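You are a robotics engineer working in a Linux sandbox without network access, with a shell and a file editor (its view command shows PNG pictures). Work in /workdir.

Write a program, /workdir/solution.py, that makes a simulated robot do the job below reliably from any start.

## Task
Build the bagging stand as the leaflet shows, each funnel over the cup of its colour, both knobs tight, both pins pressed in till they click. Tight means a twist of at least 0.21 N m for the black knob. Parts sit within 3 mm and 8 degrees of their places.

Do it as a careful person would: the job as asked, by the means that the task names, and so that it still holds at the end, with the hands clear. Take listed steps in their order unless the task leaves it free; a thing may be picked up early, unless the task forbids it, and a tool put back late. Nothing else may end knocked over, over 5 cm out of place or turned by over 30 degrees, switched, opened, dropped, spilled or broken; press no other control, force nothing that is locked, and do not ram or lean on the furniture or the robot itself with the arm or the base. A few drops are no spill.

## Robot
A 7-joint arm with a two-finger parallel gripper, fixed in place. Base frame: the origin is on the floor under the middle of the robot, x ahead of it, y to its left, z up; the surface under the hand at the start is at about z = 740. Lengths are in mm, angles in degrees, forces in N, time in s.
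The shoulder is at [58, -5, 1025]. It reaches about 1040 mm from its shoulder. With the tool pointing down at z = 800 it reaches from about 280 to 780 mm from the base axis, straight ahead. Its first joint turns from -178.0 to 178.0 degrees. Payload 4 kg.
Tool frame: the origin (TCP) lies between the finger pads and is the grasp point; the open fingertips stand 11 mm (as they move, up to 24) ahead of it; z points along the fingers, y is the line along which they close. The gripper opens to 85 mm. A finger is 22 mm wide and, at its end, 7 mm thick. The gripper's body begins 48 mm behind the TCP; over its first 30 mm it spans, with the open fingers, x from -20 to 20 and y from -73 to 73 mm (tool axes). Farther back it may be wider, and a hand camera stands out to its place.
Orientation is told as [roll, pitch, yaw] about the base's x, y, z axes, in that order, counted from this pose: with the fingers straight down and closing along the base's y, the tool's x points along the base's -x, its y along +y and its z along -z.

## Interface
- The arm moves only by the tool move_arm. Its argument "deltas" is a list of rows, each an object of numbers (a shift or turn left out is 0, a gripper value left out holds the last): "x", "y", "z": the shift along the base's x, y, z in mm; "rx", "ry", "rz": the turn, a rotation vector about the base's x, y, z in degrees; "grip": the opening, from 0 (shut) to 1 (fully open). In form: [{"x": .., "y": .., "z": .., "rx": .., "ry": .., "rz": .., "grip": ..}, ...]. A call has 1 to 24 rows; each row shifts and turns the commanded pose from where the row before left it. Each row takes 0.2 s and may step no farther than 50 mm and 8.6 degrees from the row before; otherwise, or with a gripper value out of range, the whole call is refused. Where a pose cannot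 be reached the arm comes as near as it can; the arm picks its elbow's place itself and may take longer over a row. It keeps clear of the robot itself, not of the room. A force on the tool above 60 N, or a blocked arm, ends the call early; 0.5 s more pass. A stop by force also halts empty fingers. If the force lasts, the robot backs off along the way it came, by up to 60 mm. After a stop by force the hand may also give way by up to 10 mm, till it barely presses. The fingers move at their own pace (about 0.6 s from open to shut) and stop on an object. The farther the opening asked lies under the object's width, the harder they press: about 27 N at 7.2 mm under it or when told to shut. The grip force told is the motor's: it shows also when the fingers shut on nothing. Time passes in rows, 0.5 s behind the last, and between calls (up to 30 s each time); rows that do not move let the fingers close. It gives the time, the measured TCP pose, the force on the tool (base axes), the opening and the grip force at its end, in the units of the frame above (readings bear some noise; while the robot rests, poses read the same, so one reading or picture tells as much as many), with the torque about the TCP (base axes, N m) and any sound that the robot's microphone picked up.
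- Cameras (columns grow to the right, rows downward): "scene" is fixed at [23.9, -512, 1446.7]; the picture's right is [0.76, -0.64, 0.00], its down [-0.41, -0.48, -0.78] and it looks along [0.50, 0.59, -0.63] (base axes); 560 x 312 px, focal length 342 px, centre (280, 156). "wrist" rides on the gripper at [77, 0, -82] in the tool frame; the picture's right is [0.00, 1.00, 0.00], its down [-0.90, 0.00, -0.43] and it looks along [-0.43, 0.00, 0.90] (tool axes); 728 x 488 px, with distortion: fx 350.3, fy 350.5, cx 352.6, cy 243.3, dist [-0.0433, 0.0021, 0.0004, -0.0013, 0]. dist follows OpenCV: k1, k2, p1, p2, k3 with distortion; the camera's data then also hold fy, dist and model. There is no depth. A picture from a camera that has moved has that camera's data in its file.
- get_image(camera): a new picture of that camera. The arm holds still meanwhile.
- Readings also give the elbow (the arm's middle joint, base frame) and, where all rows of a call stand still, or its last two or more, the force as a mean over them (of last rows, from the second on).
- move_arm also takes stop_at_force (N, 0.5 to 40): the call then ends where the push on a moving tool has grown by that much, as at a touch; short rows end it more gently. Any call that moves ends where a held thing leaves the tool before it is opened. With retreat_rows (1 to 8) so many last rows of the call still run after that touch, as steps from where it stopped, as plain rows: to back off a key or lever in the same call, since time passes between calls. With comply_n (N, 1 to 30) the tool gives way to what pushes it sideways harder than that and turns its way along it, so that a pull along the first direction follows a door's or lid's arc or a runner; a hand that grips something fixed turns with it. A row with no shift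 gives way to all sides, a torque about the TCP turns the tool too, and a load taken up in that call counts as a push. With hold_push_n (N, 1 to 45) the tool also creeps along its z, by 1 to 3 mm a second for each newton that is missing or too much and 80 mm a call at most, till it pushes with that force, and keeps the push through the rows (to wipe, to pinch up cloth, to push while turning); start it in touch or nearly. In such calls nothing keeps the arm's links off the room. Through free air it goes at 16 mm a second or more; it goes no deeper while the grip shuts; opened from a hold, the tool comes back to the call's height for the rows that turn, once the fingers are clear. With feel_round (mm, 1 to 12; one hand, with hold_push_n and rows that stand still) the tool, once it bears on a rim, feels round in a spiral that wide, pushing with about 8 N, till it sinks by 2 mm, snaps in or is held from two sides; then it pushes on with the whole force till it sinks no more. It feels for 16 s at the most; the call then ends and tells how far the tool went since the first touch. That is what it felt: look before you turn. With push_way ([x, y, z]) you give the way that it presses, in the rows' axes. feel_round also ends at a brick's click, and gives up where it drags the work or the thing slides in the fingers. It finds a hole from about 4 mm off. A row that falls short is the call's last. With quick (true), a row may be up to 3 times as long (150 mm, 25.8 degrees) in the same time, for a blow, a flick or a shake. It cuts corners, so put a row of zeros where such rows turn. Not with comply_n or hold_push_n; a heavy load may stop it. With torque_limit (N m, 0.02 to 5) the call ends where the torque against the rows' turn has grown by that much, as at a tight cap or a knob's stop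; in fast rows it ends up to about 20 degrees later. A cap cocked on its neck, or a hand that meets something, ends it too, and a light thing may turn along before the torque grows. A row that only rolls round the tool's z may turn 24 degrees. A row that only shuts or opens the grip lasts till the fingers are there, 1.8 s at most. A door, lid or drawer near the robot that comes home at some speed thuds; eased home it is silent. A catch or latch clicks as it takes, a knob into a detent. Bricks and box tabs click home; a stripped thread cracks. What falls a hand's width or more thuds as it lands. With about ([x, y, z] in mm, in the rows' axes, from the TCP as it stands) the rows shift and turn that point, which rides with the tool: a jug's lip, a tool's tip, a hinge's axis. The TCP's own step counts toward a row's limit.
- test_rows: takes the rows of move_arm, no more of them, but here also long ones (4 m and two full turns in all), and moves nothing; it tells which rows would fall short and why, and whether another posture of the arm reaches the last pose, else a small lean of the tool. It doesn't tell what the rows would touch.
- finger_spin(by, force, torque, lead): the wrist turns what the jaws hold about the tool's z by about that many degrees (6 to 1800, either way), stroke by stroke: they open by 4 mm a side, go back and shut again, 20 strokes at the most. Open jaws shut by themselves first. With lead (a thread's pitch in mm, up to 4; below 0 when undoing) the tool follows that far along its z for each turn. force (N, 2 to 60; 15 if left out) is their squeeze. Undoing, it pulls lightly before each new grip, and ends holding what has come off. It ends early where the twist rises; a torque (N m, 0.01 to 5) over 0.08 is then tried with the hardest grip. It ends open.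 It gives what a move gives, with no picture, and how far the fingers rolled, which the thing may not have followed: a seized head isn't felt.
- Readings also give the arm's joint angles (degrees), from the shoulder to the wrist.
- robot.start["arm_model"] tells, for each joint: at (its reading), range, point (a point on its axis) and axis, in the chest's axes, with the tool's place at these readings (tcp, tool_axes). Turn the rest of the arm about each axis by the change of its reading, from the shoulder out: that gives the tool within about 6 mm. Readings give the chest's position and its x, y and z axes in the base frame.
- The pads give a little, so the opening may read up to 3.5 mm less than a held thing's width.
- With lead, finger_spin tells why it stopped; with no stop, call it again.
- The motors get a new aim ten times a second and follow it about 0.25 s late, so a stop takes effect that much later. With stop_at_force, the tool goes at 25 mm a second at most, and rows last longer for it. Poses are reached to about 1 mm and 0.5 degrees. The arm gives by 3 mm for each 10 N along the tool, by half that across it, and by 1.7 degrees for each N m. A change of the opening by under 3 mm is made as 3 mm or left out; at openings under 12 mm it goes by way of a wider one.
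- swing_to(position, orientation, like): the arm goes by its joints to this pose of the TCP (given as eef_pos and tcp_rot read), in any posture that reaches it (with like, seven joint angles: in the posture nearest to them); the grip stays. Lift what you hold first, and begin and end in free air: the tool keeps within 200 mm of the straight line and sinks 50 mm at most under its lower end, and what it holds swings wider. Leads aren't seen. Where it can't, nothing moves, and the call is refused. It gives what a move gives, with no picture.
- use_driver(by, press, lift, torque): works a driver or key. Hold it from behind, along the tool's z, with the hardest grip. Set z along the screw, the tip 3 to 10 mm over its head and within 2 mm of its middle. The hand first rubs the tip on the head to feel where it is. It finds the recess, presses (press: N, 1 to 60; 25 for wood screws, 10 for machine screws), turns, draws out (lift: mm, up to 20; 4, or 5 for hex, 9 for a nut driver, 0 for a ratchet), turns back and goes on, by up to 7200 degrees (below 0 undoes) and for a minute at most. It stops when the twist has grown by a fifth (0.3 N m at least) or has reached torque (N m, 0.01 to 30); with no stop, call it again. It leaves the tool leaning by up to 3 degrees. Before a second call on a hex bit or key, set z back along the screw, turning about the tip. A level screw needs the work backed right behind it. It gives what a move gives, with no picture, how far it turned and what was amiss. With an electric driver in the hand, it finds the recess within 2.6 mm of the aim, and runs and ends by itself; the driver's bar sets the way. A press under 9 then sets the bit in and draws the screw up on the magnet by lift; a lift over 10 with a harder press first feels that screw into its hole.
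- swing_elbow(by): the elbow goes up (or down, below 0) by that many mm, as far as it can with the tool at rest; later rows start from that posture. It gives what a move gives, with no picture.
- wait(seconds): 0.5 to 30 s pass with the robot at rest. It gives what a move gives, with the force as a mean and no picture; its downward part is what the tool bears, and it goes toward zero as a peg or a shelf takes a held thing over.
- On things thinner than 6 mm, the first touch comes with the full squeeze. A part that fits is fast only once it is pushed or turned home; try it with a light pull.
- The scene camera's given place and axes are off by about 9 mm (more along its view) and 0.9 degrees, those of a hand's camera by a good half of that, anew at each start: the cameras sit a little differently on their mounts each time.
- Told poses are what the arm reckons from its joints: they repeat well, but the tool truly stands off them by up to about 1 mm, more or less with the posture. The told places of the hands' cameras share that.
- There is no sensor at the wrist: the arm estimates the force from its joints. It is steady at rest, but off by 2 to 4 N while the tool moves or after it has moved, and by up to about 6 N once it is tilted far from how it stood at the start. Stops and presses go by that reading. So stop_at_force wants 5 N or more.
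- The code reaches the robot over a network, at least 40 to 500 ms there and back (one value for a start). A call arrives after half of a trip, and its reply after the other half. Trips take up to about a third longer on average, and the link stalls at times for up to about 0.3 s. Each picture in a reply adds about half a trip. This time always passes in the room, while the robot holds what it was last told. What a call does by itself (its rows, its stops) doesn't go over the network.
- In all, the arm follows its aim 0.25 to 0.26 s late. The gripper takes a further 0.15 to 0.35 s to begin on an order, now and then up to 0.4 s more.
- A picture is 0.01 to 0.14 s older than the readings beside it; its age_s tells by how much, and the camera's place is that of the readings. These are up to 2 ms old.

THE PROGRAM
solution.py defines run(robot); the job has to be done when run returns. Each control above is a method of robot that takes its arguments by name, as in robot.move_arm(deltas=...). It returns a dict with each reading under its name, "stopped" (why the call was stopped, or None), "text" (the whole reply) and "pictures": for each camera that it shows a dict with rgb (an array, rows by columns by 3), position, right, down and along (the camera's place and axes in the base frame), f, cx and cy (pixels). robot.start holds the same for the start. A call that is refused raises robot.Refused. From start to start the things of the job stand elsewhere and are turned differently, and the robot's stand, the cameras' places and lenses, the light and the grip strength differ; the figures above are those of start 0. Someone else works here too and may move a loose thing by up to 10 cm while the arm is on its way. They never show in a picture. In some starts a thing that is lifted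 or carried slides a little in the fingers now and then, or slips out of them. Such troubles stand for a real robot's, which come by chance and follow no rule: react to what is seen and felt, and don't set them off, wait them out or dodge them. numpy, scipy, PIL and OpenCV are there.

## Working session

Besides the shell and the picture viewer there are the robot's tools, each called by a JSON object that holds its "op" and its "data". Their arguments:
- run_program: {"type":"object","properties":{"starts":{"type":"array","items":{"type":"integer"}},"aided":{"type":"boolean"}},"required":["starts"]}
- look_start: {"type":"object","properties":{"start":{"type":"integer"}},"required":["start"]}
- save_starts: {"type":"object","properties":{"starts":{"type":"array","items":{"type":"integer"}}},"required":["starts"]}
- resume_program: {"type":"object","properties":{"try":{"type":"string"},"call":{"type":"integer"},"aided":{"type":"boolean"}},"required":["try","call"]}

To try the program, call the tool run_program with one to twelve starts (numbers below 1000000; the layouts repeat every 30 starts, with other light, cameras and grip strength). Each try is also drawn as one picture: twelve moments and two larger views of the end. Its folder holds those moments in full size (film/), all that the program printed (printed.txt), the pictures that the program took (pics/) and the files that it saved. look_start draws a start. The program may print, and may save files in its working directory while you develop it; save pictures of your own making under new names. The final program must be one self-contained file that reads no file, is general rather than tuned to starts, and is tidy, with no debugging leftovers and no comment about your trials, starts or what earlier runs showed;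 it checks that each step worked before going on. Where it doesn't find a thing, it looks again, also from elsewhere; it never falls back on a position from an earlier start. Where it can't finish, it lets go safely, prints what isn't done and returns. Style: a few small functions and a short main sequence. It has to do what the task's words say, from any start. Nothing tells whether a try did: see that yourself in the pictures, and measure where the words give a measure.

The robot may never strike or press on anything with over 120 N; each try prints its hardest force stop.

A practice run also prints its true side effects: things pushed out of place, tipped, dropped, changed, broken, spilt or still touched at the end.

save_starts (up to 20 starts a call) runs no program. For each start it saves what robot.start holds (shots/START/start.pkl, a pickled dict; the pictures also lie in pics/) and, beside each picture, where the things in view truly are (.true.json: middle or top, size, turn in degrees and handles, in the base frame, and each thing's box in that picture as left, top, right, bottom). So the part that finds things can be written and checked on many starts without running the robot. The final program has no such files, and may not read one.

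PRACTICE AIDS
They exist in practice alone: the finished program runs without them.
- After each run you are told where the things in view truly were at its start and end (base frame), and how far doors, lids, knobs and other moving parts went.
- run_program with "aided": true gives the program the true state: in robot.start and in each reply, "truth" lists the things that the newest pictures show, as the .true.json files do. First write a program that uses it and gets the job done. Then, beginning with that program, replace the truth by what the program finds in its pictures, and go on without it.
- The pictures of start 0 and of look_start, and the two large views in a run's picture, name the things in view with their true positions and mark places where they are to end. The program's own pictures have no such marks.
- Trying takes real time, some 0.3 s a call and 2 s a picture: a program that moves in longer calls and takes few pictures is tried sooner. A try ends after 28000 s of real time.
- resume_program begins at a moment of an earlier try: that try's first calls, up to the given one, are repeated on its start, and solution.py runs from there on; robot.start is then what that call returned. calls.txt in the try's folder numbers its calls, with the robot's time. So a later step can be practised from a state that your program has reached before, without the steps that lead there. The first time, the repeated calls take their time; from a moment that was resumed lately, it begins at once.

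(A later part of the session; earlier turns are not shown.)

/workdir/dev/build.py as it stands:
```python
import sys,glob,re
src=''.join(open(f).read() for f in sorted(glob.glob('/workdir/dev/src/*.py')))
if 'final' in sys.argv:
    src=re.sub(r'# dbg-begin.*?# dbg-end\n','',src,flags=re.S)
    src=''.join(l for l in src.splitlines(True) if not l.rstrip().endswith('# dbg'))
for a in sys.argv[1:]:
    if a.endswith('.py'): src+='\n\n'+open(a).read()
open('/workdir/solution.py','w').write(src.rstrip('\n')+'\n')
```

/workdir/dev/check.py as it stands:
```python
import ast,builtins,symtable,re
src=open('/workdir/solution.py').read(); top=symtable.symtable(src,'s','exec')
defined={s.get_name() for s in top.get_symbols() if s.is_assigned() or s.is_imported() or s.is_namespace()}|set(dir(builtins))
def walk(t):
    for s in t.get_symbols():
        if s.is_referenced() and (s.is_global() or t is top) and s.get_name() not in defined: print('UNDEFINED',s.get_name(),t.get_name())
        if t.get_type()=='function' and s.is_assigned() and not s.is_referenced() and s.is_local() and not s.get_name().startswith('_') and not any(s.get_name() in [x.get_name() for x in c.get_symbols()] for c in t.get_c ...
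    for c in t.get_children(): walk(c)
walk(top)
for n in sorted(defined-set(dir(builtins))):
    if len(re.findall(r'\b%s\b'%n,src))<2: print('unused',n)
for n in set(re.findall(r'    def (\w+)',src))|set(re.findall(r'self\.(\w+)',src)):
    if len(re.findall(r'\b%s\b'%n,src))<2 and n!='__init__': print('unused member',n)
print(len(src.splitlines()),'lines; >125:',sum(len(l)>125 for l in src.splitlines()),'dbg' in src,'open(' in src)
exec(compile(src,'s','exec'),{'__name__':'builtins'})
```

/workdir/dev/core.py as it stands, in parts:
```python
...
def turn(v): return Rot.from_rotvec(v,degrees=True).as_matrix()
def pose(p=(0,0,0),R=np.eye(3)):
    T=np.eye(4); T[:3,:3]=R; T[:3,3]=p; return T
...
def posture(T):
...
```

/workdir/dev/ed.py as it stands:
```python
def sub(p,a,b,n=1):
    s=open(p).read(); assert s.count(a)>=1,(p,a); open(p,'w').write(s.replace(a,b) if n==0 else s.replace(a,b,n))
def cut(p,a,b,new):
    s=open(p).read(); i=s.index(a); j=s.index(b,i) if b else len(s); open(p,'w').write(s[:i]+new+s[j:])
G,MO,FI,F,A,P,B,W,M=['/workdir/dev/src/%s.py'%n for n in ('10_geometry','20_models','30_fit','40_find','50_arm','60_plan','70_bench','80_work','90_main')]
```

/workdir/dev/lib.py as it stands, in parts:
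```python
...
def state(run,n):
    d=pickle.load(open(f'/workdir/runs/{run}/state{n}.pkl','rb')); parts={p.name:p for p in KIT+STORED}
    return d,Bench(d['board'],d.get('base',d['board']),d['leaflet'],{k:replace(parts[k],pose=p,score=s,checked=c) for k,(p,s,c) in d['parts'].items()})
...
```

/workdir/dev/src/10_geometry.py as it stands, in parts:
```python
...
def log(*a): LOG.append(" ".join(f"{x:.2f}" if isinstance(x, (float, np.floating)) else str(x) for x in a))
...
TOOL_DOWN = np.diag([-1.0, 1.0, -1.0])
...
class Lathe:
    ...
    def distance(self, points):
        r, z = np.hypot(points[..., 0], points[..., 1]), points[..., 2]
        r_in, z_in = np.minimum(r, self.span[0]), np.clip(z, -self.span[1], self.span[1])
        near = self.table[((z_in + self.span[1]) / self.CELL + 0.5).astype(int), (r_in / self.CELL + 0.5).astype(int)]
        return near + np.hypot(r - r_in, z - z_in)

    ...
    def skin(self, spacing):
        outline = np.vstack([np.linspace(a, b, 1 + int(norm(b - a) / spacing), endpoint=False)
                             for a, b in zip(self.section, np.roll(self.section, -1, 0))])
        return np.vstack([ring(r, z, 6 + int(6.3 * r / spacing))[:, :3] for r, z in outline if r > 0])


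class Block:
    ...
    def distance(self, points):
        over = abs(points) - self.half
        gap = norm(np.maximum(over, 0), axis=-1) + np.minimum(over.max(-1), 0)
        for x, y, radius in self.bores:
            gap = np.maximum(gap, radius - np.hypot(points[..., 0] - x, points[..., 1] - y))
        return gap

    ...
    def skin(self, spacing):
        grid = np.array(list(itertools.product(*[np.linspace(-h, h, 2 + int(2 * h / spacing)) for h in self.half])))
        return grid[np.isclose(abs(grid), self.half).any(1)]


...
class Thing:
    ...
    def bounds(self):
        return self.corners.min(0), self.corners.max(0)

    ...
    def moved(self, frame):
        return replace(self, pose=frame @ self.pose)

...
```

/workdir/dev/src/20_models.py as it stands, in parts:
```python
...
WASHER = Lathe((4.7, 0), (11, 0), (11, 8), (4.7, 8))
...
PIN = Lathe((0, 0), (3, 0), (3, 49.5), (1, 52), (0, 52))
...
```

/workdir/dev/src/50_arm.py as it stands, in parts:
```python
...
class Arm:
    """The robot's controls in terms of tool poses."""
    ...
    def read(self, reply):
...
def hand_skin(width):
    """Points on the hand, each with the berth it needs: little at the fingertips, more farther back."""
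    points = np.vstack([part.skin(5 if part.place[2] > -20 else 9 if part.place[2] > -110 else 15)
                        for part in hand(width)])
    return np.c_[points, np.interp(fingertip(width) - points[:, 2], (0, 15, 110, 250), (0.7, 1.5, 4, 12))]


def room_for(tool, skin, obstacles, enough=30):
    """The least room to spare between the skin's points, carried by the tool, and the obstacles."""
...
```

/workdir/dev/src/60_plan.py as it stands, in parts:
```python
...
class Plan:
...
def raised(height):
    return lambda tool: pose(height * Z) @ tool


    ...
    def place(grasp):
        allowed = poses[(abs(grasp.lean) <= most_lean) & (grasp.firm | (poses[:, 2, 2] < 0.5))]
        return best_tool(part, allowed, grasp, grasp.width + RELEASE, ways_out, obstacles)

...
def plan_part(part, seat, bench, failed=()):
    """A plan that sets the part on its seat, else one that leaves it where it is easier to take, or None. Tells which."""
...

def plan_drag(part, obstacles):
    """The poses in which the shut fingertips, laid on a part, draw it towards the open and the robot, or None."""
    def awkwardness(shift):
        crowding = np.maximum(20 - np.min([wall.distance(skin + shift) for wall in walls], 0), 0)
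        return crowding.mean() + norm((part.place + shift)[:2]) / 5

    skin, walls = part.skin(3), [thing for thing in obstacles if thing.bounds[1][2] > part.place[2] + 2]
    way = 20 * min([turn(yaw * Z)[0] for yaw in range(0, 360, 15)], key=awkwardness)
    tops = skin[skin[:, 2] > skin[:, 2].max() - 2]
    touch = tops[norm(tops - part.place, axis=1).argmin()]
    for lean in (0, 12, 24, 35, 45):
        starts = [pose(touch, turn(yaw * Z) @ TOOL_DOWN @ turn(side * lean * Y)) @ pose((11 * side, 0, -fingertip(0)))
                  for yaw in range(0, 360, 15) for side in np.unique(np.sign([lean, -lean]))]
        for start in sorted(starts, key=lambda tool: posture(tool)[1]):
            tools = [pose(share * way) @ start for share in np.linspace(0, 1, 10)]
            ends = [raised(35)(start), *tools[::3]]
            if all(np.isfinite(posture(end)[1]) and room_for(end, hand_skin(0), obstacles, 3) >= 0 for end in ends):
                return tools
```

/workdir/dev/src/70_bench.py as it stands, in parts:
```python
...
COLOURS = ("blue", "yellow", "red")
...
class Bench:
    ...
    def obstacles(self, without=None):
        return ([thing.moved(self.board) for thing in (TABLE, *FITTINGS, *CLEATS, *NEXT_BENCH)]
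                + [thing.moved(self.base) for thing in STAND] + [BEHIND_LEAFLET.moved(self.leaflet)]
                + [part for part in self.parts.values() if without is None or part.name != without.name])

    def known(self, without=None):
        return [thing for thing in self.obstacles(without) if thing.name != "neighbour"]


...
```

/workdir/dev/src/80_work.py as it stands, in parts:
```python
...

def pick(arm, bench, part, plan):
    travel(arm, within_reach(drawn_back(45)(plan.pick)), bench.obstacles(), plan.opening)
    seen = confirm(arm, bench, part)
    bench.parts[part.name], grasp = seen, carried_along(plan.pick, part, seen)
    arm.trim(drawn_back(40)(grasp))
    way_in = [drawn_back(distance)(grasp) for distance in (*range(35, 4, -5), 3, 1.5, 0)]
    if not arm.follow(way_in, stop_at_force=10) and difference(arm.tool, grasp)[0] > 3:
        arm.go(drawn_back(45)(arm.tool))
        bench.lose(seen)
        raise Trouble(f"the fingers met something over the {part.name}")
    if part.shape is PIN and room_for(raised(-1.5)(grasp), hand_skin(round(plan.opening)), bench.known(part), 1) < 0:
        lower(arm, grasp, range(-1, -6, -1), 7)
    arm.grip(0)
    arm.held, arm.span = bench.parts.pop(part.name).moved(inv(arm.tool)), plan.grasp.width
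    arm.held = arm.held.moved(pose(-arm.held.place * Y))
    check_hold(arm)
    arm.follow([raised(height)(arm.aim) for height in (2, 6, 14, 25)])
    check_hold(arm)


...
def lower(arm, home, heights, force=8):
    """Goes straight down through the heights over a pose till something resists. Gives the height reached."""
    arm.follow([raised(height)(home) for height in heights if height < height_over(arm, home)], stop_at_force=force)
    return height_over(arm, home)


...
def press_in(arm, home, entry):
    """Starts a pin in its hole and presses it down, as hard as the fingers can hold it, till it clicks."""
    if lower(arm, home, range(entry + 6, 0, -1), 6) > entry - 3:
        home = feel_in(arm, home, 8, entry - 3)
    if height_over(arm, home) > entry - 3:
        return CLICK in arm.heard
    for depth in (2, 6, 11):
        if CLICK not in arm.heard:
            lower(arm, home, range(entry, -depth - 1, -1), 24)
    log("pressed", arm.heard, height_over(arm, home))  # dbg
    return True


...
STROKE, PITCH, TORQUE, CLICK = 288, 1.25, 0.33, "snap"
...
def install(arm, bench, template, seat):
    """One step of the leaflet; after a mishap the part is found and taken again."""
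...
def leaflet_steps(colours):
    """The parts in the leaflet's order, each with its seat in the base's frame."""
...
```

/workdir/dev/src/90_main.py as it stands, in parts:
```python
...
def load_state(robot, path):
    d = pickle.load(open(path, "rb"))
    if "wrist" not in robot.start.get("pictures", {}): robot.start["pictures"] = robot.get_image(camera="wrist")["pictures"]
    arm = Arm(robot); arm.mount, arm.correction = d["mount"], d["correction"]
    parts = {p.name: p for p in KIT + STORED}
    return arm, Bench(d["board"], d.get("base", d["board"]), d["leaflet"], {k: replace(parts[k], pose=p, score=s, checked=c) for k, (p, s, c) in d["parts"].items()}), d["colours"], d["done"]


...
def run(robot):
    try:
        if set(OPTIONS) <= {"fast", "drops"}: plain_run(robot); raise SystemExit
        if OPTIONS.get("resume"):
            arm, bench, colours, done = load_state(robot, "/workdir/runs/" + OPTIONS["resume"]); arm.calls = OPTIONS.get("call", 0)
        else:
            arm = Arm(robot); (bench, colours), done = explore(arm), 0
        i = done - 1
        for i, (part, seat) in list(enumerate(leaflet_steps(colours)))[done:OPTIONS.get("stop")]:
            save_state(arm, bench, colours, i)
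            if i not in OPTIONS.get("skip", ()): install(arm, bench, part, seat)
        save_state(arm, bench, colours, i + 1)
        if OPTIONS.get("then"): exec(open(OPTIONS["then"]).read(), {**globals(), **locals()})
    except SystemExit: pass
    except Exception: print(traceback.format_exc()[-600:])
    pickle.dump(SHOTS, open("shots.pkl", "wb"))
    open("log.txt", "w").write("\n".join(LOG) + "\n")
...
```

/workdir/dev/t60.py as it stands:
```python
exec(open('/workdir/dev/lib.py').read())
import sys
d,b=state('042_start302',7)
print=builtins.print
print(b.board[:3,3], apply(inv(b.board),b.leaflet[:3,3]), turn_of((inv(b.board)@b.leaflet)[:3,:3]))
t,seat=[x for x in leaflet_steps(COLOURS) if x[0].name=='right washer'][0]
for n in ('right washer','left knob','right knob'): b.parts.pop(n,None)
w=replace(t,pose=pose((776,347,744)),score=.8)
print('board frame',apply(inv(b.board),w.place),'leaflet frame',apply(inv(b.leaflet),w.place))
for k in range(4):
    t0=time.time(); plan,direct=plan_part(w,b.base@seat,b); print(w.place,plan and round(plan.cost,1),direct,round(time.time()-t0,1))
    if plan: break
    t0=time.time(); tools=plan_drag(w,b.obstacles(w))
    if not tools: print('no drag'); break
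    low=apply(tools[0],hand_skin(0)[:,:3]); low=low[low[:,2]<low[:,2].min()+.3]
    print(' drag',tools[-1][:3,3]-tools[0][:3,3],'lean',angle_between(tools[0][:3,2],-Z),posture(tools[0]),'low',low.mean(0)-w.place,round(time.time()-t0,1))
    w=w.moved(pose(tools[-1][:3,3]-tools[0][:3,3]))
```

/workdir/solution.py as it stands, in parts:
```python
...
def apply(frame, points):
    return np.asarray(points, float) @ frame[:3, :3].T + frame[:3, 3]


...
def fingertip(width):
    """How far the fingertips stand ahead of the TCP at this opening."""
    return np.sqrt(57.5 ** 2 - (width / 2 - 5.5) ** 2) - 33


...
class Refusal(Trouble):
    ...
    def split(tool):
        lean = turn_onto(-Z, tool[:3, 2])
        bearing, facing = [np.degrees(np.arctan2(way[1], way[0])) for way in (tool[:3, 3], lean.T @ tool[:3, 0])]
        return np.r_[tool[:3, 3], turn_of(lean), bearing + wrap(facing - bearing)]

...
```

```bash
cd /workdir && cat > dev/t61.py <<'E'
exec(open('/workdir/dev/lib.py').read())
import sys
print=builtins.print
d,b=state('042_start302',7)
name=sys.argv[1]
t,seat=[x for x in leaflet_steps(COLOURS) if x[0].name==name][0]
for n in ('right washer','left knob','right knob'): b.parts.pop(n,None)
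for y in (330,290,250,210,176):
    row=[]
    for x in (60,140,190,232,270,330,390,430):
        w=replace(t,pose=b.board@pose((x,y,t.shape.half[2])),score=.8)
        if min(o.distance(w.skin(3)).min() for o in b.obstacles() if o.name!='table')<0: row.append('  in'); continue
        for k in range(6):
            plan,direct=plan_part(w,b.base@seat,b)
            if plan: row.append(f' ok{k}'); break
            tools=plan_drag(w,b.obstacles(w))
            if not tools: row.append(f' NO{k}'); break
            w=w.moved(pose(tools[-1][:3,3]-tools[0][:3,3]))
        else: row.append('LOOP')
    print(y,*row,flush=True)
E
(OMP_NUM_THREADS=1 python dev/t61.py 'right washer' > /tmp/cov_w.txt 2>&1 &) ; (OMP_NUM_THREADS=1 python dev/t61.py 'right knob' > /tmp/cov_k.txt 2>&1 &) ; grep -h -B3 "^pressed " runs/04[0-9]*/log.txt runs/051*/log.txt | grep -v "^--" | sed -E 's/\[[-0-9. ]{25,}\] //' | cut -c1-120 | tail -72; cat dev/x9.py
```

```text
#551 [454.4 388.5 815.5] [-1.6 -2.7 -0.8] 6.00 t=1057/1577 stopped in row 17: the force on the tool changed by as much  
#552 [454.3 389.4 812.8] [ 0.2 -4.7  4.6] 6.00 t=1059/1594  
#553 [454.6 389.8 810.4] [ 0.3 -4.9  9.3] 6.00 t=1062/1611  snap
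pressed snap 0.50
felt {'feel_round': 3} 1.86 [-0.2, -0.1, -7.5]
#576 [384.8 370.9 811.1] [-0.6 -0.7  7.8] 6.00 t=1075/1638  
#577 [384.6 371.3 808. ] [-0.7 -0.4  8.8] 6.00 t=1077/1654  snap
pressed snap -1.74
felt {} 6.95 None
#596 [364.4 351.1 811.4] [ 1.1 -1.6 12.4] 6.00 t=1106/1754  
#597 [364.6 351.  807.5] [ 0.8 -1.5 12.6] 6.00 t=1109/1772  snap
pressed snap -1.05
felt {'feel_round': 3} 2.39 [-0.9, -0.6, -7.4]
#500 [421.2 408.1 811.5] [-4.2 -2.5  5.3] 6.10 t=884/1387  
#501 [421.  408.  808.5] [-3.8 -0.8  7. ] 6.10 t=887/1406  snap
pressed snap -0.71
#517 [396.6 383.8 812.4] [-2.2 -1.4 -1.5] 6.10 t=914/1484 stopped in row 18: the force on the tool changed by as much  
#518 [397.3 384.2 810.7] [-3.1 -2.8  5.2] 6.10 t=916/1498  
#519 [397.3 383.9 808.1] [-1.7 -3.4  8.9] 6.10 t=918/1515  snap
pressed snap 0.34
felt {'feel_round': 3} 1.82 [1.0, -2.5, -8.2]
#545 [537.1  90.7 811.2] [ 0.3 -0.1  7.7] 6.10 t=977/1565  
#546 [537.   90.5 807. ] [ 0.1 -0.1  8.3] 6.10 t=980/1581  snap
pressed snap -2.58
#564 [506.9  91.4 812.2] [-1.3 -1.5  6.2] 6.10 t=1007/1666  
felt {} 1.91 None
#565 [507.1  91.2 808.7] [-2.2 -1.2  7.4] 6.10 t=1008/1677  snap
pressed snap -1.59
#742 [379.8 428.4 807.9] [-1.  -1.1  2.6] 5.70 t=1473/2233  
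#743 [380.1 428.5 807.8] [-1.5 -2.3 10.1] 5.70 t=1475/2246  
#744 [380.7 430.4 807.3] [-2. -2. 16.] 5.70 t=1477/2266  
pressed  -1.52
#750 [383.4 440.2 819. ] [-0.5 -0.8  1.2] 22.00 t=1490/2296  
#751 [384.3 439.4 818.9] [-0.8 -0.6  0.8] 6.10 t=1492/2301  
#752 [385.4 442.1 808. ] [-3.1 -0.6 14.3] 6.10 t=1496/2336  
pressed again True  -0.97
#754 [381.8 438.4 803. ] [-1.6 -0.3 -0.2] 22.00 t=1499/2345  
#755 [382.3 438.  802.8] [-0.2 -1.7 -0.5] 6.10 t=1501/2351  
#756 [382.6 437.7 802.6] [-3.1 -6.5  7.8] 6.10 t=1502/2363  
pressed again True  -6.37
#815 [368.3 448.2 805.7] [-3.1 -1.4 10.3] 6.10 t=1667/2719  
#816 [367.6 448.1 801.5] [-4.4 -1.9 11. ] 6.10 t=1669/2734  
#817 [366.7 448.1 796.3] [-5.  -1.5 10.1] 5.70 t=1672/2749  
pressed  -9.09
#830 [385.4 441.1 818.1] [-1.6 -0.7 -1.1] 22.00 t=1697/2774  
#831 [385.6 440.9 818.5] [-1.6 -0.8 -0.9] 0.00 t=1698/2775  
#832 [385.7 440.8 798.4] [-0.6 -0.4 -1.1] 0.00 t=1703/2779  
pressed again False  -11.78
#911 [381.6 431.  830.9] [-2.6 -1.1  1.5] 5.70 t=1904/3094  
#912 [382.2 431.1 816.7] [-2.8 -2.3  2.7] 5.70 t=1908/3121 stopped in row 15: the force on the tool changed by as much  
#913 [382.2 431.7 811.9] [-1.7 -1.4  9.8] 5.70 t=1911/3143  snap
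pressed snap 3.44
#930 [362.  418.  813.9] [-1.  -0.3 -0.1] 6.10 t=1939/3233 stopped in row 17: the force on the tool changed by as much  
#931 [362.5 419.1 810.3] [-0.8 -2.2  6.9] 6.10 t=1941/3250  
#932 [362.5 419.3 808.3] [-0.3 -2.4 11.1] 6.10 t=1943/3267  snap
pressed snap -0.05
felt {'feel_round': 3} 4.02 [-0.1, 0.3, -5.9]
#452 [486.1  -8.9 812.4] [-3.1 -1.4 12. ] 6.00 t=754/1277  
#453 [486.1  -8.8 808.2] [-2.1 -2.5 13.3] 6.00 t=757/1299  snap
pressed snap -0.88
#525 [456.7  -1.3 832.8] [-1.5  1.4  0.2] 6.00 t=918/1637  
#526 [456.5  -1.5 814.8] [-1.   1.7  0.2] 6.00 t=922/1669 stopped in row 18: the force on the tool changed by as much  
#527 [456.7  -1.7 812.3] [-2.8 -0.3  5.9] 5.70 t=924/1684  snap
pressed snap 1.18
#43 [349.6 404.8 814.4] [-0.4  1.1  0.5] 5.90 t=84/83 stopped in row 18: the force on the tool changed by as much  
#44 [349.8 405.5 813. ] [-1.1 -1.  10.6] 5.90 t=87/88  
#45 [350.  405.8 809.5] [ 0.3 -0.6 12. ] 5.90 t=89/95  snap
pressed snap 0.32
felt {'feel_round': 3} 4.26 [0.9, -0.7, -5.6]
#66 [328.9 385.6 812.6] [-3.  -0.7 11.1] 5.50 t=122/141  
#67 [329.  385.3 808.7] [-0.9 -1.  10.8] 5.50 t=125/147  snap
pressed snap -0.74
steps = leaflet_steps(colours)
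for part, seat in steps[5:6] + steps[10:13]:
    bench.parts["ghost " + part.name] = replace(part, name="ghost", pose=bench.base @ seat)
import builtins as _b
globals()["ATTEMPTS"] = 1
for part, seat in steps[13:15]:
    log("=== pin", part.name)
    try: install(arm, bench, part, seat)
    except Trouble as t: _b.print(t)
```

```bash
cd /workdir && cat > /tmp/e.py <<'E'
exec(open('/workdir/dev/ed.py').read())
sub(W,'''    """Starts a pin in its hole and presses it down, as hard as the fingers can hold it, till it clicks."""''',
'''    """Starts a pin in its hole and presses it down till it clicks, and a little more so that it bottoms."""''')
sub(W,'''    for depth in (2, 6, 11):
        if CLICK not in arm.heard:
            lower(arm, home, range(entry, -depth - 1, -1), 24)
''','''    for depth in (2, 5, 8, 11):
        had_clicked = CLICK in arm.heard
        lower(arm, home, range(entry, -depth - 1, -1), 24)
        if had_clicked:
            break
''')
sub(M,'''            arm = Arm(robot); (bench''','''            if "wrist" not in robot.start.get("pictures", {}): robot.start["pictures"] = robot.get_image(camera="wrist")["pictures"]
            arm = Arm(robot); (bench''')
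E
python /tmp/e.py; cat > dev/x10.py <<'E'
steps = leaflet_steps(colours)
for part, seat in steps[:7]:
    bench.parts[part.name] = replace(part, pose=bench.base @ seat, checked=True)
bench.parts.pop("right washer", None)
import builtins as _b
install.__globals__["ATTEMPTS"] = 5
try: install(arm, bench, *steps[7])
except Trouble as t: _b.print(t)
for part, seat in steps[10:13]:
    bench.parts["ghost " + part.name] = replace(part, name="ghost", pose=bench.base @ seat)
for part, seat in steps[13:15]:
    log("=== pin", part.name)
    try: install(arm, bench, part, seat)
    except Trouble as t: _b.print(t)
E
echo "dict(stop=0, then='/workdir/dev/x10.py')" > options.txt; sleep 200; cat /tmp/cov_w.txt; echo; cat /tmp/cov_k.txt
```

```text
330   in   in   in  NO0  ok0  ok0  ok0  NO0
290   in   in   in  NO0  ok0  ok0  ok0  ok0
250   in   in   in  NO0  ok0  ok0  ok0  ok0
210  ok0   in   in  ok0  ok0  ok0  ok0  ok0
176  ok0  ok0  ok0  ok0  ok0  ok0  ok0  ok0

330   in   in   in  NO0  ok0  ok0  ok0  NO0
290   in   in   in  NO0  ok0  ok0  ok0  ok0
250   in   in   in  NO0  ok0  ok0  ok0  ok0
210   in   in   in  ok0  ok0  ok0  ok0  ok0
176  ok0  ok0  ok0  ok0  ok0  ok0  ok0  ok0
```

```bash
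cd /workdir && cat > /tmp/e.py <<'E'
exec(open('/workdir/dev/ed.py').read())
cut(P,'def plan_drag(part, obstacles):',None,'''def touching(point, lean):
    """The tool poses with that lean in which the lowest of the shut fingertips lies on a point, most comfortable first."""
    tips, found = hand_skin(0)[:, :3], []
    for bearing, yaw in itertools.product(range(0, 360, 15 if lean else 360), range(0, 360, 15)):
        rotation = turn(lean * turn(bearing * Z)[0]) @ turn(yaw * Z) @ TOOL_DOWN
        heights = tips @ rotation[2]
        found.append(pose(point, rotation) @ pose(-tips[heights < heights.min() + 0.5].mean(0)))
    return sorted(found, key=lambda tool: posture(tool)[1])


def plan_drag(part, obstacles):
    """The poses in which the shut fingertips, laid on a part, draw it towards the open and the robot, or None."""
    def awkwardness(shift):
        crowding = np.maximum(20 - np.min([wall.distance(skin + shift) for wall in walls], 0), 0)
        return crowding.mean() + norm((part.place + shift)[:2]) / 20

    skin, walls = part.skin(3), [thing for thing in obstacles if thing.bounds[1][2] > part.place[2] + 2]
    way = 20 * min([turn(yaw * Z)[0] for yaw in range(0, 360, 15)], key=awkwardness)
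    tops = skin[skin[:, 2] > skin[:, 2].max() - 2]
    for lean in (0, 12, 24, 35, 45):
        for start in touching(tops[norm(tops - part.place, axis=1).argmin()], lean):
            tools = [pose(share * way) @ start for share in np.linspace(0, 1, 10)]
            ends = [raised(35)(start), *tools[::3]]
            if all(np.isfinite(posture(end)[1]) and room_for(end, hand_skin(0), obstacles, 3) >= 0 for end in ends):
                return tools


''')
E
python /tmp/e.py; (OMP_NUM_THREADS=1 python dev/t61.py 'right washer' > /tmp/cov_w.txt 2>&1 &) ; python dev/t60.py; OMP_NUM_THREADS=1 python dev/t61.py 'right knob'; sleep 20; cat /tmp/cov_w.txt
```

```text
[444.47 347.3  739.46] [  3.62 221.62   1.02] [-0.32 -0.08 -1.28]
board frame [235.48 233.37   4.55] leaflet frame [231.55  16.89   3.29]
[776. 347. 744.] None True 4.5
 drag [ 10.   -17.32   0.  ] lean 24.000000000000004 (array([ 22.17,  69.2 ,   0.  ,  42.5 , -12.53,  46.68, -15.3 ]), np.float64(0.02293668549175213)) low [4.6  0.98 4.  ] 0.2
[786.   329.68 744.  ] 3.0 False 5.1
330   in   in   in  NO0  ok0  ok0  ok0  NO0
290   in   in   in  NO0  ok0  ok0  ok0  ok0
250   in   in   in  ok1  ok0  ok0  ok0  ok0
210   in   in   in  ok0  ok0  ok0  ok0  ok0
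176  ok0  ok0  ok0  ok0  ok0  ok0  ok0  ok0
330   in   in   in  NO0  ok0  ok0  ok0  NO0
290   in   in   in  NO0  ok0  ok0  ok0  ok0
250   in   in   in  ok1  ok0  ok0  ok0  ok0
210  ok0   in   in  ok0  ok0  ok0  ok0  ok0
176  ok0  ok0  ok0  ok0  ok0  ok0  ok0  ok0
```

```bash
cd /workdir && python dev/build.py && python dev/check.py | grep -v "unused local" | head; cat options.txt
```

```text
unused os
2194 lines; >125: 20 True True
dict(stop=0, then='/workdir/dev/x10.py')
```

{"op": "resume_program", "data": {"try": "056_start1022", "call": 337, "aided": true}}

```text
start 1022: the program ran to its end; ended at 1175 s after 172 calls; force stops 0; side effects: none; picture: runs/057_start1022/film.png
truly, at the start (base frame, mm): funnel bridge middle [375.0, 276.0, 765.0], turned -45.0 degrees; blue catch cup middle [322.0, 513.0, 777.0], turned -45.0 degrees; blue stand funnel middle [313.0, 737.0, 770.0], turned 38.0 degrees; yellow catch cup middle [385.0, 576.0, 777.0], turned -45.0 degrees; yellow stand funnel middle [168.0, 431.0, 779.0], turned -93.0 degrees; red catch cup middle [131.0, 577.0, 771.0], turned 21.0 degrees; red stand funnel middle [235.0, 618.0, 779.0], turned -150.0 degrees; spacer tube middle [682.0, 383.0, 761.0], turned -101.0 degrees; thick washer middle [711.0, 313.0, 750.0], turned 118.0 degrees; spacer tube middle [751.0, 151.0, 784.0], turned -179.0 degrees; thick washer middle [783.0, 336.0, 744.0], turned -130.0 degrees; bag pad middle [551.0, 85.0, 762.0], turned -45.0 degrees; brass keeper bar middle [614.0, 127.0, 755.0], turned -159.0 degrees; black knob middle [852.0, 278.0, 749.0], turned 76.0 degrees; black knob middle [698.0, 84.0, 758.0], turned -23.0 degrees; stand base middle [484.0, 385.0, 806.0], turned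 -45.0 degrees
truly, at the end (base frame, mm): funnel bridge middle [515.0, 416.0, 839.0], turned -45.0 degrees; blue catch cup middle [463.0, 466.0, 779.0], turned 3.0 degrees; blue stand funnel middle [313.0, 737.0, 770.0], turned 38.0 degrees; yellow catch cup middle [515.0, 416.0, 779.0], turned -60.0 degrees; yellow stand funnel middle [168.0, 431.0, 779.0], turned -93.0 degrees; red catch cup middle [566.0, 364.0, 779.0], turned -84.0 degrees; red stand funnel middle [235.0, 618.0, 779.0], turned -150.0 degrees; spacer tube middle [602.0, 328.0, 800.0], turned -135.0 degrees; thick washer middle [426.0, 504.0, 847.0], turned 99.0 degrees; spacer tube middle [426.0, 502.0, 800.0], turned -136.0 degrees; bag pad middle [551.0, 85.0, 762.0], turned -45.0 degrees; brass keeper bar middle [615.0, 127.0, 755.0], turned -159.0 degrees; black knob middle [698.0, 84.0, 758.0], turned -23.0 degrees; bag pin middle [423.0, 408.0, 779.0], turned 25.0 degrees; bag pin middle [401.0, 386.0, 779.0], turned -27.0 degrees; bagging stand work board middle [446.0, 347.0, 755.0], turned -45.0 degrees
the right washer could not be fitted
```

```bash
cd /workdir; grep -v "^#" runs/057_start1022/log.txt | cut -c1-170 | grep -v "^swung\|^straighten" | head -90
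```

```text
board 0.78
cal scores 0.53 0.84
calibrated [446.22 346.28 741.34] [  0.     0.   -45.13] [-0.65  2.13  3.59  0.21 -0.03  0.36 -0.6  -1.56  0.29] leaflet 0.69
blue funnel 0.73 [-369.9   182.41   27.68] 0.14
yellow funnel 0.65 [-256.59 -137.26   38.63] 1.08
red funnel 0.66 [-340.91   42.63   37.18] 0.65
blue cup 0.11 [ 203.86 -107.59   35.49] 88.07
yellow cup 0.05 [ 1.22 94.9  24.64] 168.82
red cup 0.02 [ 68.72 101.91  21.53] 171.76
keeper 0.73 [274.95 -35.76  13.91] 1.78
left tube 0.25 [-132.91   95.41   58.71] 17.28
left knob 0.64 [364.07  -6.82  16.22] 2.05
left washer 0.68 [234.1  233.03   4.76] 0.57
right tube 0.25 [-132.91   95.41   58.71] 17.28
right knob 0.76 [336.34 238.4   10.25] 1.69
right washer 0.36 [448.52 160.18  15.68] 104.75
=== state0 at call 29 time 827.60 real 1022
search right washer 11 0.73 [233.38 234.46   2.79]
inspected 0.52 [232.39 233.4    6.72] 9.62 | truth [ 0.4  0.7 -4.1] tilt 0
plan right washer False 11.04 38 leans 46.29 55.00
confirm right washer 0.48 [ 1.4  -2.26 -0.27] 2.65 | truth [-1.   3.  -3.8] tilt 0
PRINT the right washer is not in the fingers; trying again
TROUBLE the right washer is not in the fingers 
search right washer 3 0.79 [226.03 246.4    3.82]
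inspected 0.50 [225.01 246.22   2.15] 2.25 | truth [0.5 0.5 0.5] tilt 0
PRINT found no way to take the right washer; trying again
TROUBLE found no way to take the right washer 
search right washer 3 0.75 [226.22 246.63   3.93]
inspected 0.77 [225.41 246.46   2.61] 1.21 | truth [0.1 0.6 0. ] tilt 0
drag right washer [ 14.14 -14.14   0.  ] -4.68
search right washer 3 0.77 [244.56 248.15   5.99]
inspected 0.90 [244.21 248.36   2.38] 0.44 | truth [-0.5  0.5  0.3] tilt 0
plan right washer False 7.69 30 leans 35.00 35.00
confirm right washer 0.75 [ 0.13  0.21 -0.05] 0.10 | truth [-0.7  0.3 -1.4] tilt 0
PRINT the right washer is not in the fingers; trying again
TROUBLE the right washer is not in the fingers 
search right washer 3 0.68 [237.99 263.28   8.11]
inspected 0.71 [238.71 263.55   4.85] 2.22 | truth [-0.4  0.9 -2.2] tilt 0
drag right washer [ 10.   -17.32   0.  ] -3.26
=== pin far pin
plan far pin True 0.72 22 leans 12.00 12.00
confirm far pin 0.88 [-0.5   0.09 -0.05] 0.30 | truth [-0.   1.  -1.3] tilt 0
held 0.66 [-0.05  0.19  0.67] [0.03 0.12 0.05] | truth [-1.2  0.5 -0.7] tilt 1
board 0.64 [-0.43  0.55 -1.12] [ 0.    0.   -0.01]
base 0.72 [-0.09 -0.16] 0.23
held 0.66 [-0.4   0.02  0.56] [-0.02  0.28 -0.03] | truth [-0.3  1.2 -0.5] tilt 1
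board 0.61 [ 0.24 -0.68 -0.29] [ 0.  -0.  -0.1]
base 0.81 [ 0.08 -0.05] 0.04
felt {} 11.27 None
felt {'feel_round': 3} 2.27 [-1.3, -0.7, -9.2]
pressed snap -0.23
board 0.64 [-0.29 -0.43 -0.27] [ 0.   -0.    0.09]
base 0.77 [0.05 0.05] 0.16
seated? far pin 0.83 [ 0.92  0.46 -0.16] 0.20 | truth [0.7 1.4 0.3] tilt 2
=== pin near pin
plan near pin True 0.72 22 leans 12.00 12.00
confirm near pin 0.33 [ 0.16 -0.36 -0.03] 0.94 | truth [ 1.  -0.2  0.4] tilt 6
held 0.66 [-0.6   0.12  0.7 ] [-0.04 -1.03 -0.07] | truth [0.7 2.  1.6] tilt 1
board 0.68 [ 0.32 -0.01 -0.  ] [-0.    0.   -0.02]
base 0.80 [0.11 0.08] 0.06
held 0.63 [-0.21  0.01  0.37] [-0.04 -0.06 -0.07] | truth [0.3 1.8 1.4] tilt 0
board 0.66 [-0.44 -0.33 -0.11] [-0.    0.   -0.02]
base 0.76 [0.19 0.13] 0.00
felt {} 9.27 None
felt {'feel_round': 3} 2.47 [1.1, -0.6, -6.7]
pressed snap -1.53
board 0.68 [0.18 0.46 0.36] [-0.    0.    0.06]
base 0.79 [0.22 0.08] 0.05
seated? near pin 0.67 [ 0.6   0.1  -0.02] 0.37 | truth [1.1 0.9 0.1] tilt 3
```

```bash
cd /workdir && printf 'def run(robot):\n    pass\n' > solution.py
```

```text
(no output)
```

{"op": "resume_program", "data": {"try": "056_start1022", "call": 1, "aided": true}}

```text
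start 1022: the program ran to its end; ended at 2 s after 0 calls; force stops 0; side effects: none; picture: runs/058_start1022/film.png
truly, at the start (base frame, mm): funnel bridge middle [375.0, 276.0, 765.0], turned -45.0 degrees; blue catch cup middle [322.0, 513.0, 777.0], turned -45.0 degrees; blue stand funnel middle [313.0, 737.0, 770.0], turned 38.0 degrees; yellow catch cup middle [385.0, 576.0, 777.0], turned -45.0 degrees; yellow stand funnel middle [168.0, 431.0, 779.0], turned -93.0 degrees; red catch cup middle [131.0, 577.0, 771.0], turned 21.0 degrees; red stand funnel middle [235.0, 618.0, 779.0], turned -150.0 degrees; spacer tube middle [682.0, 383.0, 761.0], turned -101.0 degrees; thick washer middle [711.0, 313.0, 750.0], turned 118.0 degrees; spacer tube middle [751.0, 151.0, 784.0], turned -179.0 degrees; thick washer middle [783.0, 336.0, 744.0], turned -130.0 degrees; bag pad middle [551.0, 85.0, 762.0], turned -45.0 degrees; brass keeper bar middle [614.0, 127.0, 755.0], turned -159.0 degrees; black knob middle [852.0, 278.0, 749.0], turned 76.0 degrees; black knob middle [698.0, 84.0, 758.0], turned -23.0 degrees; stand base middle [484.0, 385.0, 806.0], turned -45.0 degrees
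truly, at the end (base frame, mm): funnel bridge middle [375.0, 276.0, 765.0], turned -45.0 degrees; blue catch cup middle [322.0, 513.0, 777.0], turned -45.0 degrees; blue stand funnel middle [313.0, 737.0, 770.0], turned 38.0 degrees; yellow catch cup middle [385.0, 576.0, 777.0], turned -45.0 degrees; yellow stand funnel middle [168.0, 431.0, 779.0], turned -93.0 degrees; red catch cup middle [131.0, 577.0, 771.0], turned 21.0 degrees; red stand funnel middle [235.0, 618.0, 779.0], turned -150.0 degrees; spacer tube middle [682.0, 383.0, 761.0], turned -101.0 degrees; thick washer middle [711.0, 313.0, 750.0], turned 118.0 degrees; spacer tube middle [751.0, 151.0, 784.0], turned -179.0 degrees; thick washer middle [783.0, 336.0, 744.0], turned -130.0 degrees; bag pad middle [551.0, 85.0, 762.0], turned -45.0 degrees; brass keeper bar middle [614.0, 127.0, 755.0], turned -159.0 degrees; black knob middle [852.0, 278.0, 749.0], turned 76.0 degrees; black knob middle [698.0, 84.0, 758.0], turned -23.0 degrees; bag pin middle [741.0, 235.0, 777.0], turned -45.0 degrees
```

```bash
cd /workdir && cp dev/final_v2.py solution.py && awk '/^=== state0/{f=1} /^=== pin far/{f=0} f' runs/057_start1022/log.txt | grep -A9 "^plan\|^drag" | grep -v "^swung\|^straighten\| look" | sed -E 's/\[[-0-9. ]{25,}\] //' | cut -c1-150; ls runs/057_start1022
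```

```text
plan right washer False 11.04 38 leans 46.29 55.00
#58 [776.2 297.4 798.5] [-1.6  0.  -1.2] 37.70 t=922/1123  
confirm right washer 0.48 [ 1.4  -2.26 -0.27] 2.65 | truth [-1.   3.  -3.8] tilt 0
#60 [777.7 297.5 794.4] [ 0.5 -1.8 -0.6] 37.70 t=924/1125  
#61 [773.4 297.5 792.2] [ 0.9 -0.6 -0.3] 37.70 t=926/1126  
#62 [774.5 327.9 765.7] [ 1.1 -0.7 -2.3] 37.70 t=929/1134  
#63 [774.4 327.8 765.8] [-0.1 -0.8 -2.2] 0.00 t=931/1135  
PRINT the right washer is not in the fingers; trying again
TROUBLE the right washer is not in the fingers 
--
drag right washer [ 14.14 -14.14   0.  ] -4.68
#93 [793.3 339.8 769.9] [-1.8  3.5  8.7] 0.00 t=1004/1229  
#94 [791.8 336.1 795.2] [ 0.9  0.5 -0.5] 0.00 t=1006/1231  
#95 [701.5 398.1 986.3] [-1.1  0.2 -2. ] 84.70 t=1009/1234  
#97 [751.3 346.7 988.3] [ 0.1  0.5 -0.4] 84.70 t=1011/1236  
#99 [757.1 276.2 986.2] [ 0.9 -0.3 -1.4] 84.70 t=1014/1238  
search right washer 3 0.77 [244.56 248.15   5.99]
--
plan right washer False 7.69 30 leans 35.00 35.00
#107 [784.8 312.5 806.1] [ 0.  -1.3 -0.6] 30.00 t=1037/1269  
confirm right washer 0.75 [ 0.13  0.21 -0.05] 0.10 | truth [-0.7  0.3 -1.4] tilt 0
#109 [786.4 315.2 801.9] [-0.1 -0.8 -2.4] 30.00 t=1039/1271  
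#110 [792.1 336.9 769.1] [ 0.6 -0.8  0.9] 30.00 t=1043/1273  
#111 [792.2 336.9 769.5] [ 1.1 -0.4 -0.1] 0.00 t=1045/1275  
PRINT the right washer is not in the fingers; trying again
TROUBLE the right washer is not in the fingers 
#112 [792.2 336.9 769.6] [ 1.  -0.5 -0.2] 28.90 t=1046/1277  
--
drag right washer [ 10.   -17.32   0.  ] -3.26
#128 [809.5 339.2 771.9] [-0.1  3.4  8.8] 0.00 t=1086/1321  
#129 [808.6 334.4 795.6] [-0.6  0.1 -1.1] 0.00 t=1087/1323  
calls.txt
film
film.png
log.txt
pics
printed.txt
shots.pkl
solution.py
state0.pkl
```

```bash
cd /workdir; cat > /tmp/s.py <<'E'
import glob,collections
st=collections.defaultdict(lambda:[0,0])
for f in sorted(glob.glob('/workdir/runs/0[2-5]*/log.txt')):
    if int(f.split('/')[-2][:3])<27: continue
    L=[l for l in open(f).read().split('\n') if not l.startswith(('#','swung','straighten'))]
    for i,l in enumerate(L):
        if l.startswith('plan ') and i+2<len(L) and L[i+1].startswith('confirm'):
            w=l.split(); k=w.index('leans'); kind=w[k-4]
            key=(kind,int(round(float(w[k+1])/11.5)*11.5),w[k-3])
            st[key][0]+=1; st[key][1]+='not in the fingers' in L[i+2]
for k in sorted(st):
    if k[0] in('washer','keeper','knob','pin','pad','bridge'): print(k,st[k])
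E
python /tmp/s.py; cat > dev/t62.py <<'E'
exec(open('/workdir/dev/lib.py').read())
print=builtins.print
d,b=state('042_start302',7)
t,seat=[x for x in leaflet_steps(COLOURS) if x[0].name=='right washer'][0]
for n in ('right washer',): b.parts.pop(n,None)
for p in ((783,336,743.6),apply(b.board,(244.2,248.4,4)),(700,330,743.6)):
    w=replace(t,pose=pose(p),score=.8)
    plan,direct=plan_part(w,b.base@seat,b)
    c=inv(plan.grasp.tool)[:3,3]
    print(w.place,direct,'lean',plan.grasp.lean,'side',c[0],'depth',fingertip(22)-c[2],'lowest',apply(plan.pick,hand_skin(22)[:,:3])[:,2].min()-b.board[2,3])
E
python dev/t62.py; grep -n "def gap_under" -A14 dev/src/*.py | cut -d- -f3-
```

```text
[783.  336.  743.6] False lean 24 side -4.000000000000002 depth -1.0000000000000036 lowest 2.2105802169227218
[792.78 351.52 743.45] False lean 35 side -4.0 depth -1.0 lowest 0.8026255201309596
[700.  330.  743.6] True lean 12 side -7.000000000000001 depth 0.9999999999999964 lowest 2.33439689680597
dev/src/40_find.py:286:def gap_under(thing, others):
    points = thing.skin(2) if thing.shape is PIN else apply(thing.pose, thing.shape.rims[:, :3])
    return min(other.distance(points).min() for other in others)


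def strip(view, pin, lengths, breadths):
    """The colours of the picture on a grid along and across a pin."""
    along = pin.pose[:3, 2]
    across = unit(np.cross(along, view.eye - pin.place))
    return sample(view.smooth, view.project(pin.place + np.outer(lengths, along)[:, None] + np.outer(breadths, across)))


def gleam(pin, views):
    """From 0.5 to 1: how plainly a bright line runs along a pin, which tells it from its shadow."""
    ridges = [0]Traceback (most recent call last):
  File "/tmp/s.py", line 8, in <module>
    w=l.split(); k=w.index('leans'); kind=w[k-4]
                   ~~~~~~~^^^^^^^^^
ValueError: 'leans' is not in list
```

```bash
cd /workdir && sed -i "s/if l.startswith('plan ') and/if l.startswith('plan ') and 'leans' in l and/" /tmp/s.py && python /tmp/s.py; grep -h "^inspected" runs/0[345]*/log.txt | wc -l; for f in runs/0[345]*/log.txt; do grep -v "^#\|^swung\|^straighten" $f | grep -B1 "^plan .*washer\|^drag .*washer" | grep "^inspected.*truth"; done | cut -c1-100 | head -50
```

```text
('bridge', 0, 'True') [54, 0]
('bridge', 11, 'True') [1, 0]
('keeper', 0, 'False') [2, 0]
('keeper', 0, 'True') [2, 0]
('keeper', 11, 'True') [37, 0]
('keeper', 23, 'False') [1, 0]
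('keeper', 23, 'True') [3, 0]
('keeper', 34, 'False') [2, 0]
('keeper', 46, 'False') [1, 0]
('knob', 0, 'False') [4, 0]
('knob', 0, 'True') [91, 0]
('knob', 11, 'False') [15, 0]
('knob', 11, 'True') [5, 0]
('knob', 23, 'False') [14, 0]
('knob', 23, 'True') [1, 0]
('knob', 34, 'False') [5, 0]
('knob', 46, 'False') [5, 0]
('knob', 46, 'True') [6, 0]
('knob', 57, 'False') [8, 0]
('pad', 0, 'True') [39, 0]
('pad', 11, 'True') [1, 0]
('pad', 23, 'True') [1, 0]
('pin', 0, 'False') [23, 5]
('pin', 0, 'True') [36, 1]
('pin', 11, 'False') [3, 1]
('pin', 11, 'True') [63, 1]
('pin', 23, 'False') [3, 3]
('pin', 23, 'True') [3, 2]
('pin', 34, 'False') [14, 11]
('pin', 34, 'True') [2, 1]
('pin', 46, 'False') [3, 1]
('pin', 46, 'True') [12, 1]
('pin', 57, 'False') [3, 0]
('pin', 57, 'True') [14, 0]
('washer', 0, 'False') [4, 0]
('washer', 0, 'True') [90, 1]
('washer', 11, 'False') [13, 1]
('washer', 11, 'True') [11, 1]
('washer', 23, 'False') [7, 0]
('washer', 23, 'True') [1, 0]
('washer', 34, 'False') [1, 1]
('washer', 34, 'True') [1, 1]
('washer', 46, 'False') [2, 1]
502
inspected 0.69 [ 10.33 166.59   9.24] 31.15 | truth [ 0.2 -0.1 -0. ] tilt 33
inspected 0.78 [-100.44    9.37   28.53] 1.10 | truth [ 0.7 -0.   0.7] tilt 0
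inspected 0.74 [244.12 199.67   4.99] 3.64 | truth [ 0.7  1.  -0.2] tilt 0
inspected 0.83 [213.1   69.68  12.02] 0.10 | truth [ 0.7 -0.4  1.3] tilt 0
inspected 0.70 [287.    78.87  13.68] 4.83 | truth [ 0.4  0.6 -0.7] tilt 0
inspected 0.68 [374.84  99.14   8.84] 43.57 | truth [0.7 0.5 1.5] tilt 44
inspected 0.89 [252.28 255.21   2.75] 0.20 | truth [0.6 0.  1.1] tilt 0
inspected 0.79 [-89.63   9.83  28.38] 3.26 | truth [0.8 0.2 0.4] tilt 0
inspected 0.68 [295.63 164.17  10.99] 43.65 | truth [ 1.  -0.2 -0.5] tilt 43
inspected 0.71 [-90.17  10.05  28.93] 2.26 | truth [0.9 0.3 0.5] tilt 0
inspected 0.68 [379.25 143.82  11.84] 88.00 | truth [1.5 0.5 0.1] tilt 90
inspected 0.65 [98.97 10.16 31.81] 4.66 | truth [ 1.1  0.7 -1.9] tilt 0
inspected 0.70 [135.12 163.88   9.44] 39.30 | truth [0.5 1.3 0.2] tilt 40
inspected 0.77 [371.11 164.41   8.5 ] 32.89 | truth [ 0.6 -0.2  0.8] tilt 34
inspected 0.57 [374.4  134.87  12.25] 44.61 | truth [ 0.4 -0.8 -2.8] tilt 43
inspected 0.59 [378.38 146.39   7.02] 28.35 | truth [-0.2 -1.9  1.5] tilt 29
inspected 0.74 [-119.86    9.54   27.41] 2.05 | truth [ 0.6 -0.6  1.1] tilt 180
inspected 0.63 [216.44 156.3   11.4 ] 46.70 | truth [ 0.2 -1.1 -1. ] tilt 45
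inspected 0.73 [59.31 11.42 29.81] 4.86 | truth [ 1.4 -0.6 -0.3] tilt 0
inspected 0.55 [ 10.12 167.63  10.64] 32.17 | truth [ 0.7  1.6 -0.5] tilt 33
inspected 0.77 [  9.23 170.01   7.42] 26.24 | truth [0.7 2.3 1.7] tilt 27
inspected 0.66 [-13.83  39.56  29.8 ] 4.32 | truth [0.3 2.2 0.4] tilt 0
inspected 0.70 [289.54 164.34  10.21] 42.99 | truth [-0.3  0.4 -0.6] tilt 43
inspected 0.79 [184.98 145.39  13.13] 1.93 | truth [-0.2  0.3  0. ] tilt 0
inspected 0.76 [296.17  31.94  14.33] 3.65 | truth [ 1.4  0.7 -0.4] tilt 0
inspected 0.80 [225.63 180.57   6.24] 4.02 | truth [ 0.8  0.7 -0.2] tilt 0
inspected 0.54 [256.46 193.23   2.1 ] 1.54 | truth [-0.4 -0.2  1.4] tilt 0
inspected 0.62 [ 98.56 164.03  10.07] 43.64 | truth [0.  0.3 0.2] tilt 45
inspected 0.60 [-88.6   24.63  27.27] 2.74 | truth [-0.6  0.2  2. ] tilt 0
inspected 0.62 [-49.95  96.86 108.4 ] 0.81 | truth [ 0.6  0.7 -1.2] tilt 0
inspected 0.72 [258.36  78.1   14.71] 1.15 | truth [ 0.9  0.1 -1.1] tilt 0
inspected 0.63 [134.96 164.97   9.62] 39.28 | truth [-0.3  0.5  0.8] tilt 40
inspected 0.70 [193.34 201.25  10.69] 86.07 | truth [0.5 0.4 0.3] tilt 90
inspected 0.74 [371.29 164.43   9.51] 35.53 | truth [ 0.5  0.1 -0.3] tilt 34
inspected 0.73 [374.66  99.68   9.44] 42.77 | truth [0.2 0.1 0.9] tilt 44
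inspected 0.77 [ 97.98 164.53  10.5 ] 42.66 | truth [ 1.1 -0.2  0.3] tilt 45
inspected 0.52 [232.39 233.4    6.72] 9.62 | truth [ 0.4  0.7 -4.1] tilt 0
inspected 0.77 [225.41 246.46   2.61] 1.21 | truth [0.1 0.6 0. ] tilt 0
inspected 0.90 [244.21 248.36   2.38] 0.44 | truth [-0.5  0.5  0.3] tilt 0
inspected 0.71 [238.71 263.55   4.85] 2.22 | truth [-0.4  0.9 -2.2] tilt 0
```

```bash
cd /workdir && cat > /tmp/e.py <<'E'
exec(open('/workdir/dev/ed.py').read())
sub(W,'''def pick(arm, bench, part, plan):
''','''def needs_ground(part, plan, grasp, others):
    """Whether a low part gives so little hold that the fingertips should rest on the ground as they shut."""
    shallow = part.shape is WASHER and inv(plan.grasp.tool)[2, 3] > fingertip(plan.grasp.width)
    sunk = raised(-3 if shallow else -1.5)(grasp)
    return (shallow or part.shape is PIN) and room_for(sunk, hand_skin(round(plan.opening)), others, 1) < 0


def pick(arm, bench, part, plan):
''')
sub(W,'''    if part.shape is PIN and room_for(raised(-1.5)(grasp), hand_skin(round(plan.opening)), bench.known(part), 1) < 0:
''','''    if needs_ground(part, plan, grasp, bench.known(part)):
''')
E
python /tmp/e.py; cat > dev/x10.py <<'E'
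steps = leaflet_steps(colours)
for part, seat in steps[:7]:
    bench.parts[part.name] = replace(part, pose=bench.base @ seat, checked=True)
bench.parts.pop("right washer", None)
import builtins as _b
install.__globals__["ATTEMPTS"] = 9
try: install(arm, bench, *steps[7])
except Trouble as t: _b.print(t)
E
python dev/build.py
```

```text
(no output)
```

{"op": "resume_program", "data": {"try": "056_start1022", "call": 337, "aided": true}}

```text
start 1022: the program ran to its end; ended at 1489 s after 310 calls; force stops 0; side effects: none; picture: runs/059_start1022/film.png
truly, at the start (base frame, mm): funnel bridge middle [375.0, 276.0, 765.0], turned -45.0 degrees; blue catch cup middle [322.0, 513.0, 777.0], turned -45.0 degrees; blue stand funnel middle [313.0, 737.0, 770.0], turned 38.0 degrees; yellow catch cup middle [385.0, 576.0, 777.0], turned -45.0 degrees; yellow stand funnel middle [168.0, 431.0, 779.0], turned -93.0 degrees; red catch cup middle [131.0, 577.0, 771.0], turned 21.0 degrees; red stand funnel middle [235.0, 618.0, 779.0], turned -150.0 degrees; spacer tube middle [682.0, 383.0, 761.0], turned -101.0 degrees; thick washer middle [711.0, 313.0, 750.0], turned 118.0 degrees; spacer tube middle [751.0, 151.0, 784.0], turned -179.0 degrees; thick washer middle [783.0, 336.0, 744.0], turned -130.0 degrees; bag pad middle [551.0, 85.0, 762.0], turned -45.0 degrees; brass keeper bar middle [614.0, 127.0, 755.0], turned -159.0 degrees; black knob middle [852.0, 278.0, 749.0], turned 76.0 degrees; black knob middle [698.0, 84.0, 758.0], turned -23.0 degrees; stand base middle [484.0, 385.0, 806.0], turned -45.0 degrees
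truly, at the end (base frame, mm): funnel bridge middle [515.0, 416.0, 839.0], turned -45.0 degrees; blue catch cup middle [463.0, 466.0, 779.0], turned 3.0 degrees; blue stand funnel middle [313.0, 737.0, 770.0], turned 38.0 degrees; yellow catch cup middle [515.0, 416.0, 779.0], turned -60.0 degrees; yellow stand funnel middle [168.0, 431.0, 779.0], turned -93.0 degrees; red catch cup middle [566.0, 364.0, 779.0], turned -84.0 degrees; red stand funnel middle [235.0, 618.0, 779.0], turned -150.0 degrees; spacer tube middle [602.0, 328.0, 800.0], turned -135.0 degrees; thick washer middle [426.0, 503.0, 847.0], turned 99.0 degrees; spacer tube middle [426.0, 502.0, 800.0], turned -136.0 degrees; thick washer middle [602.0, 327.0, 847.0], turned -91.0 degrees; bag pad middle [551.0, 85.0, 762.0], turned -45.0 degrees; brass keeper bar middle [615.0, 127.0, 755.0], turned -159.0 degrees; black knob middle [698.0, 84.0, 758.0], turned -23.0 degrees; bag pin middle [741.0, 235.0, 777.0], turned -45.0 degrees; bag pin middle [772.0, 204.0, 777.0], turned -45.0 degrees
```

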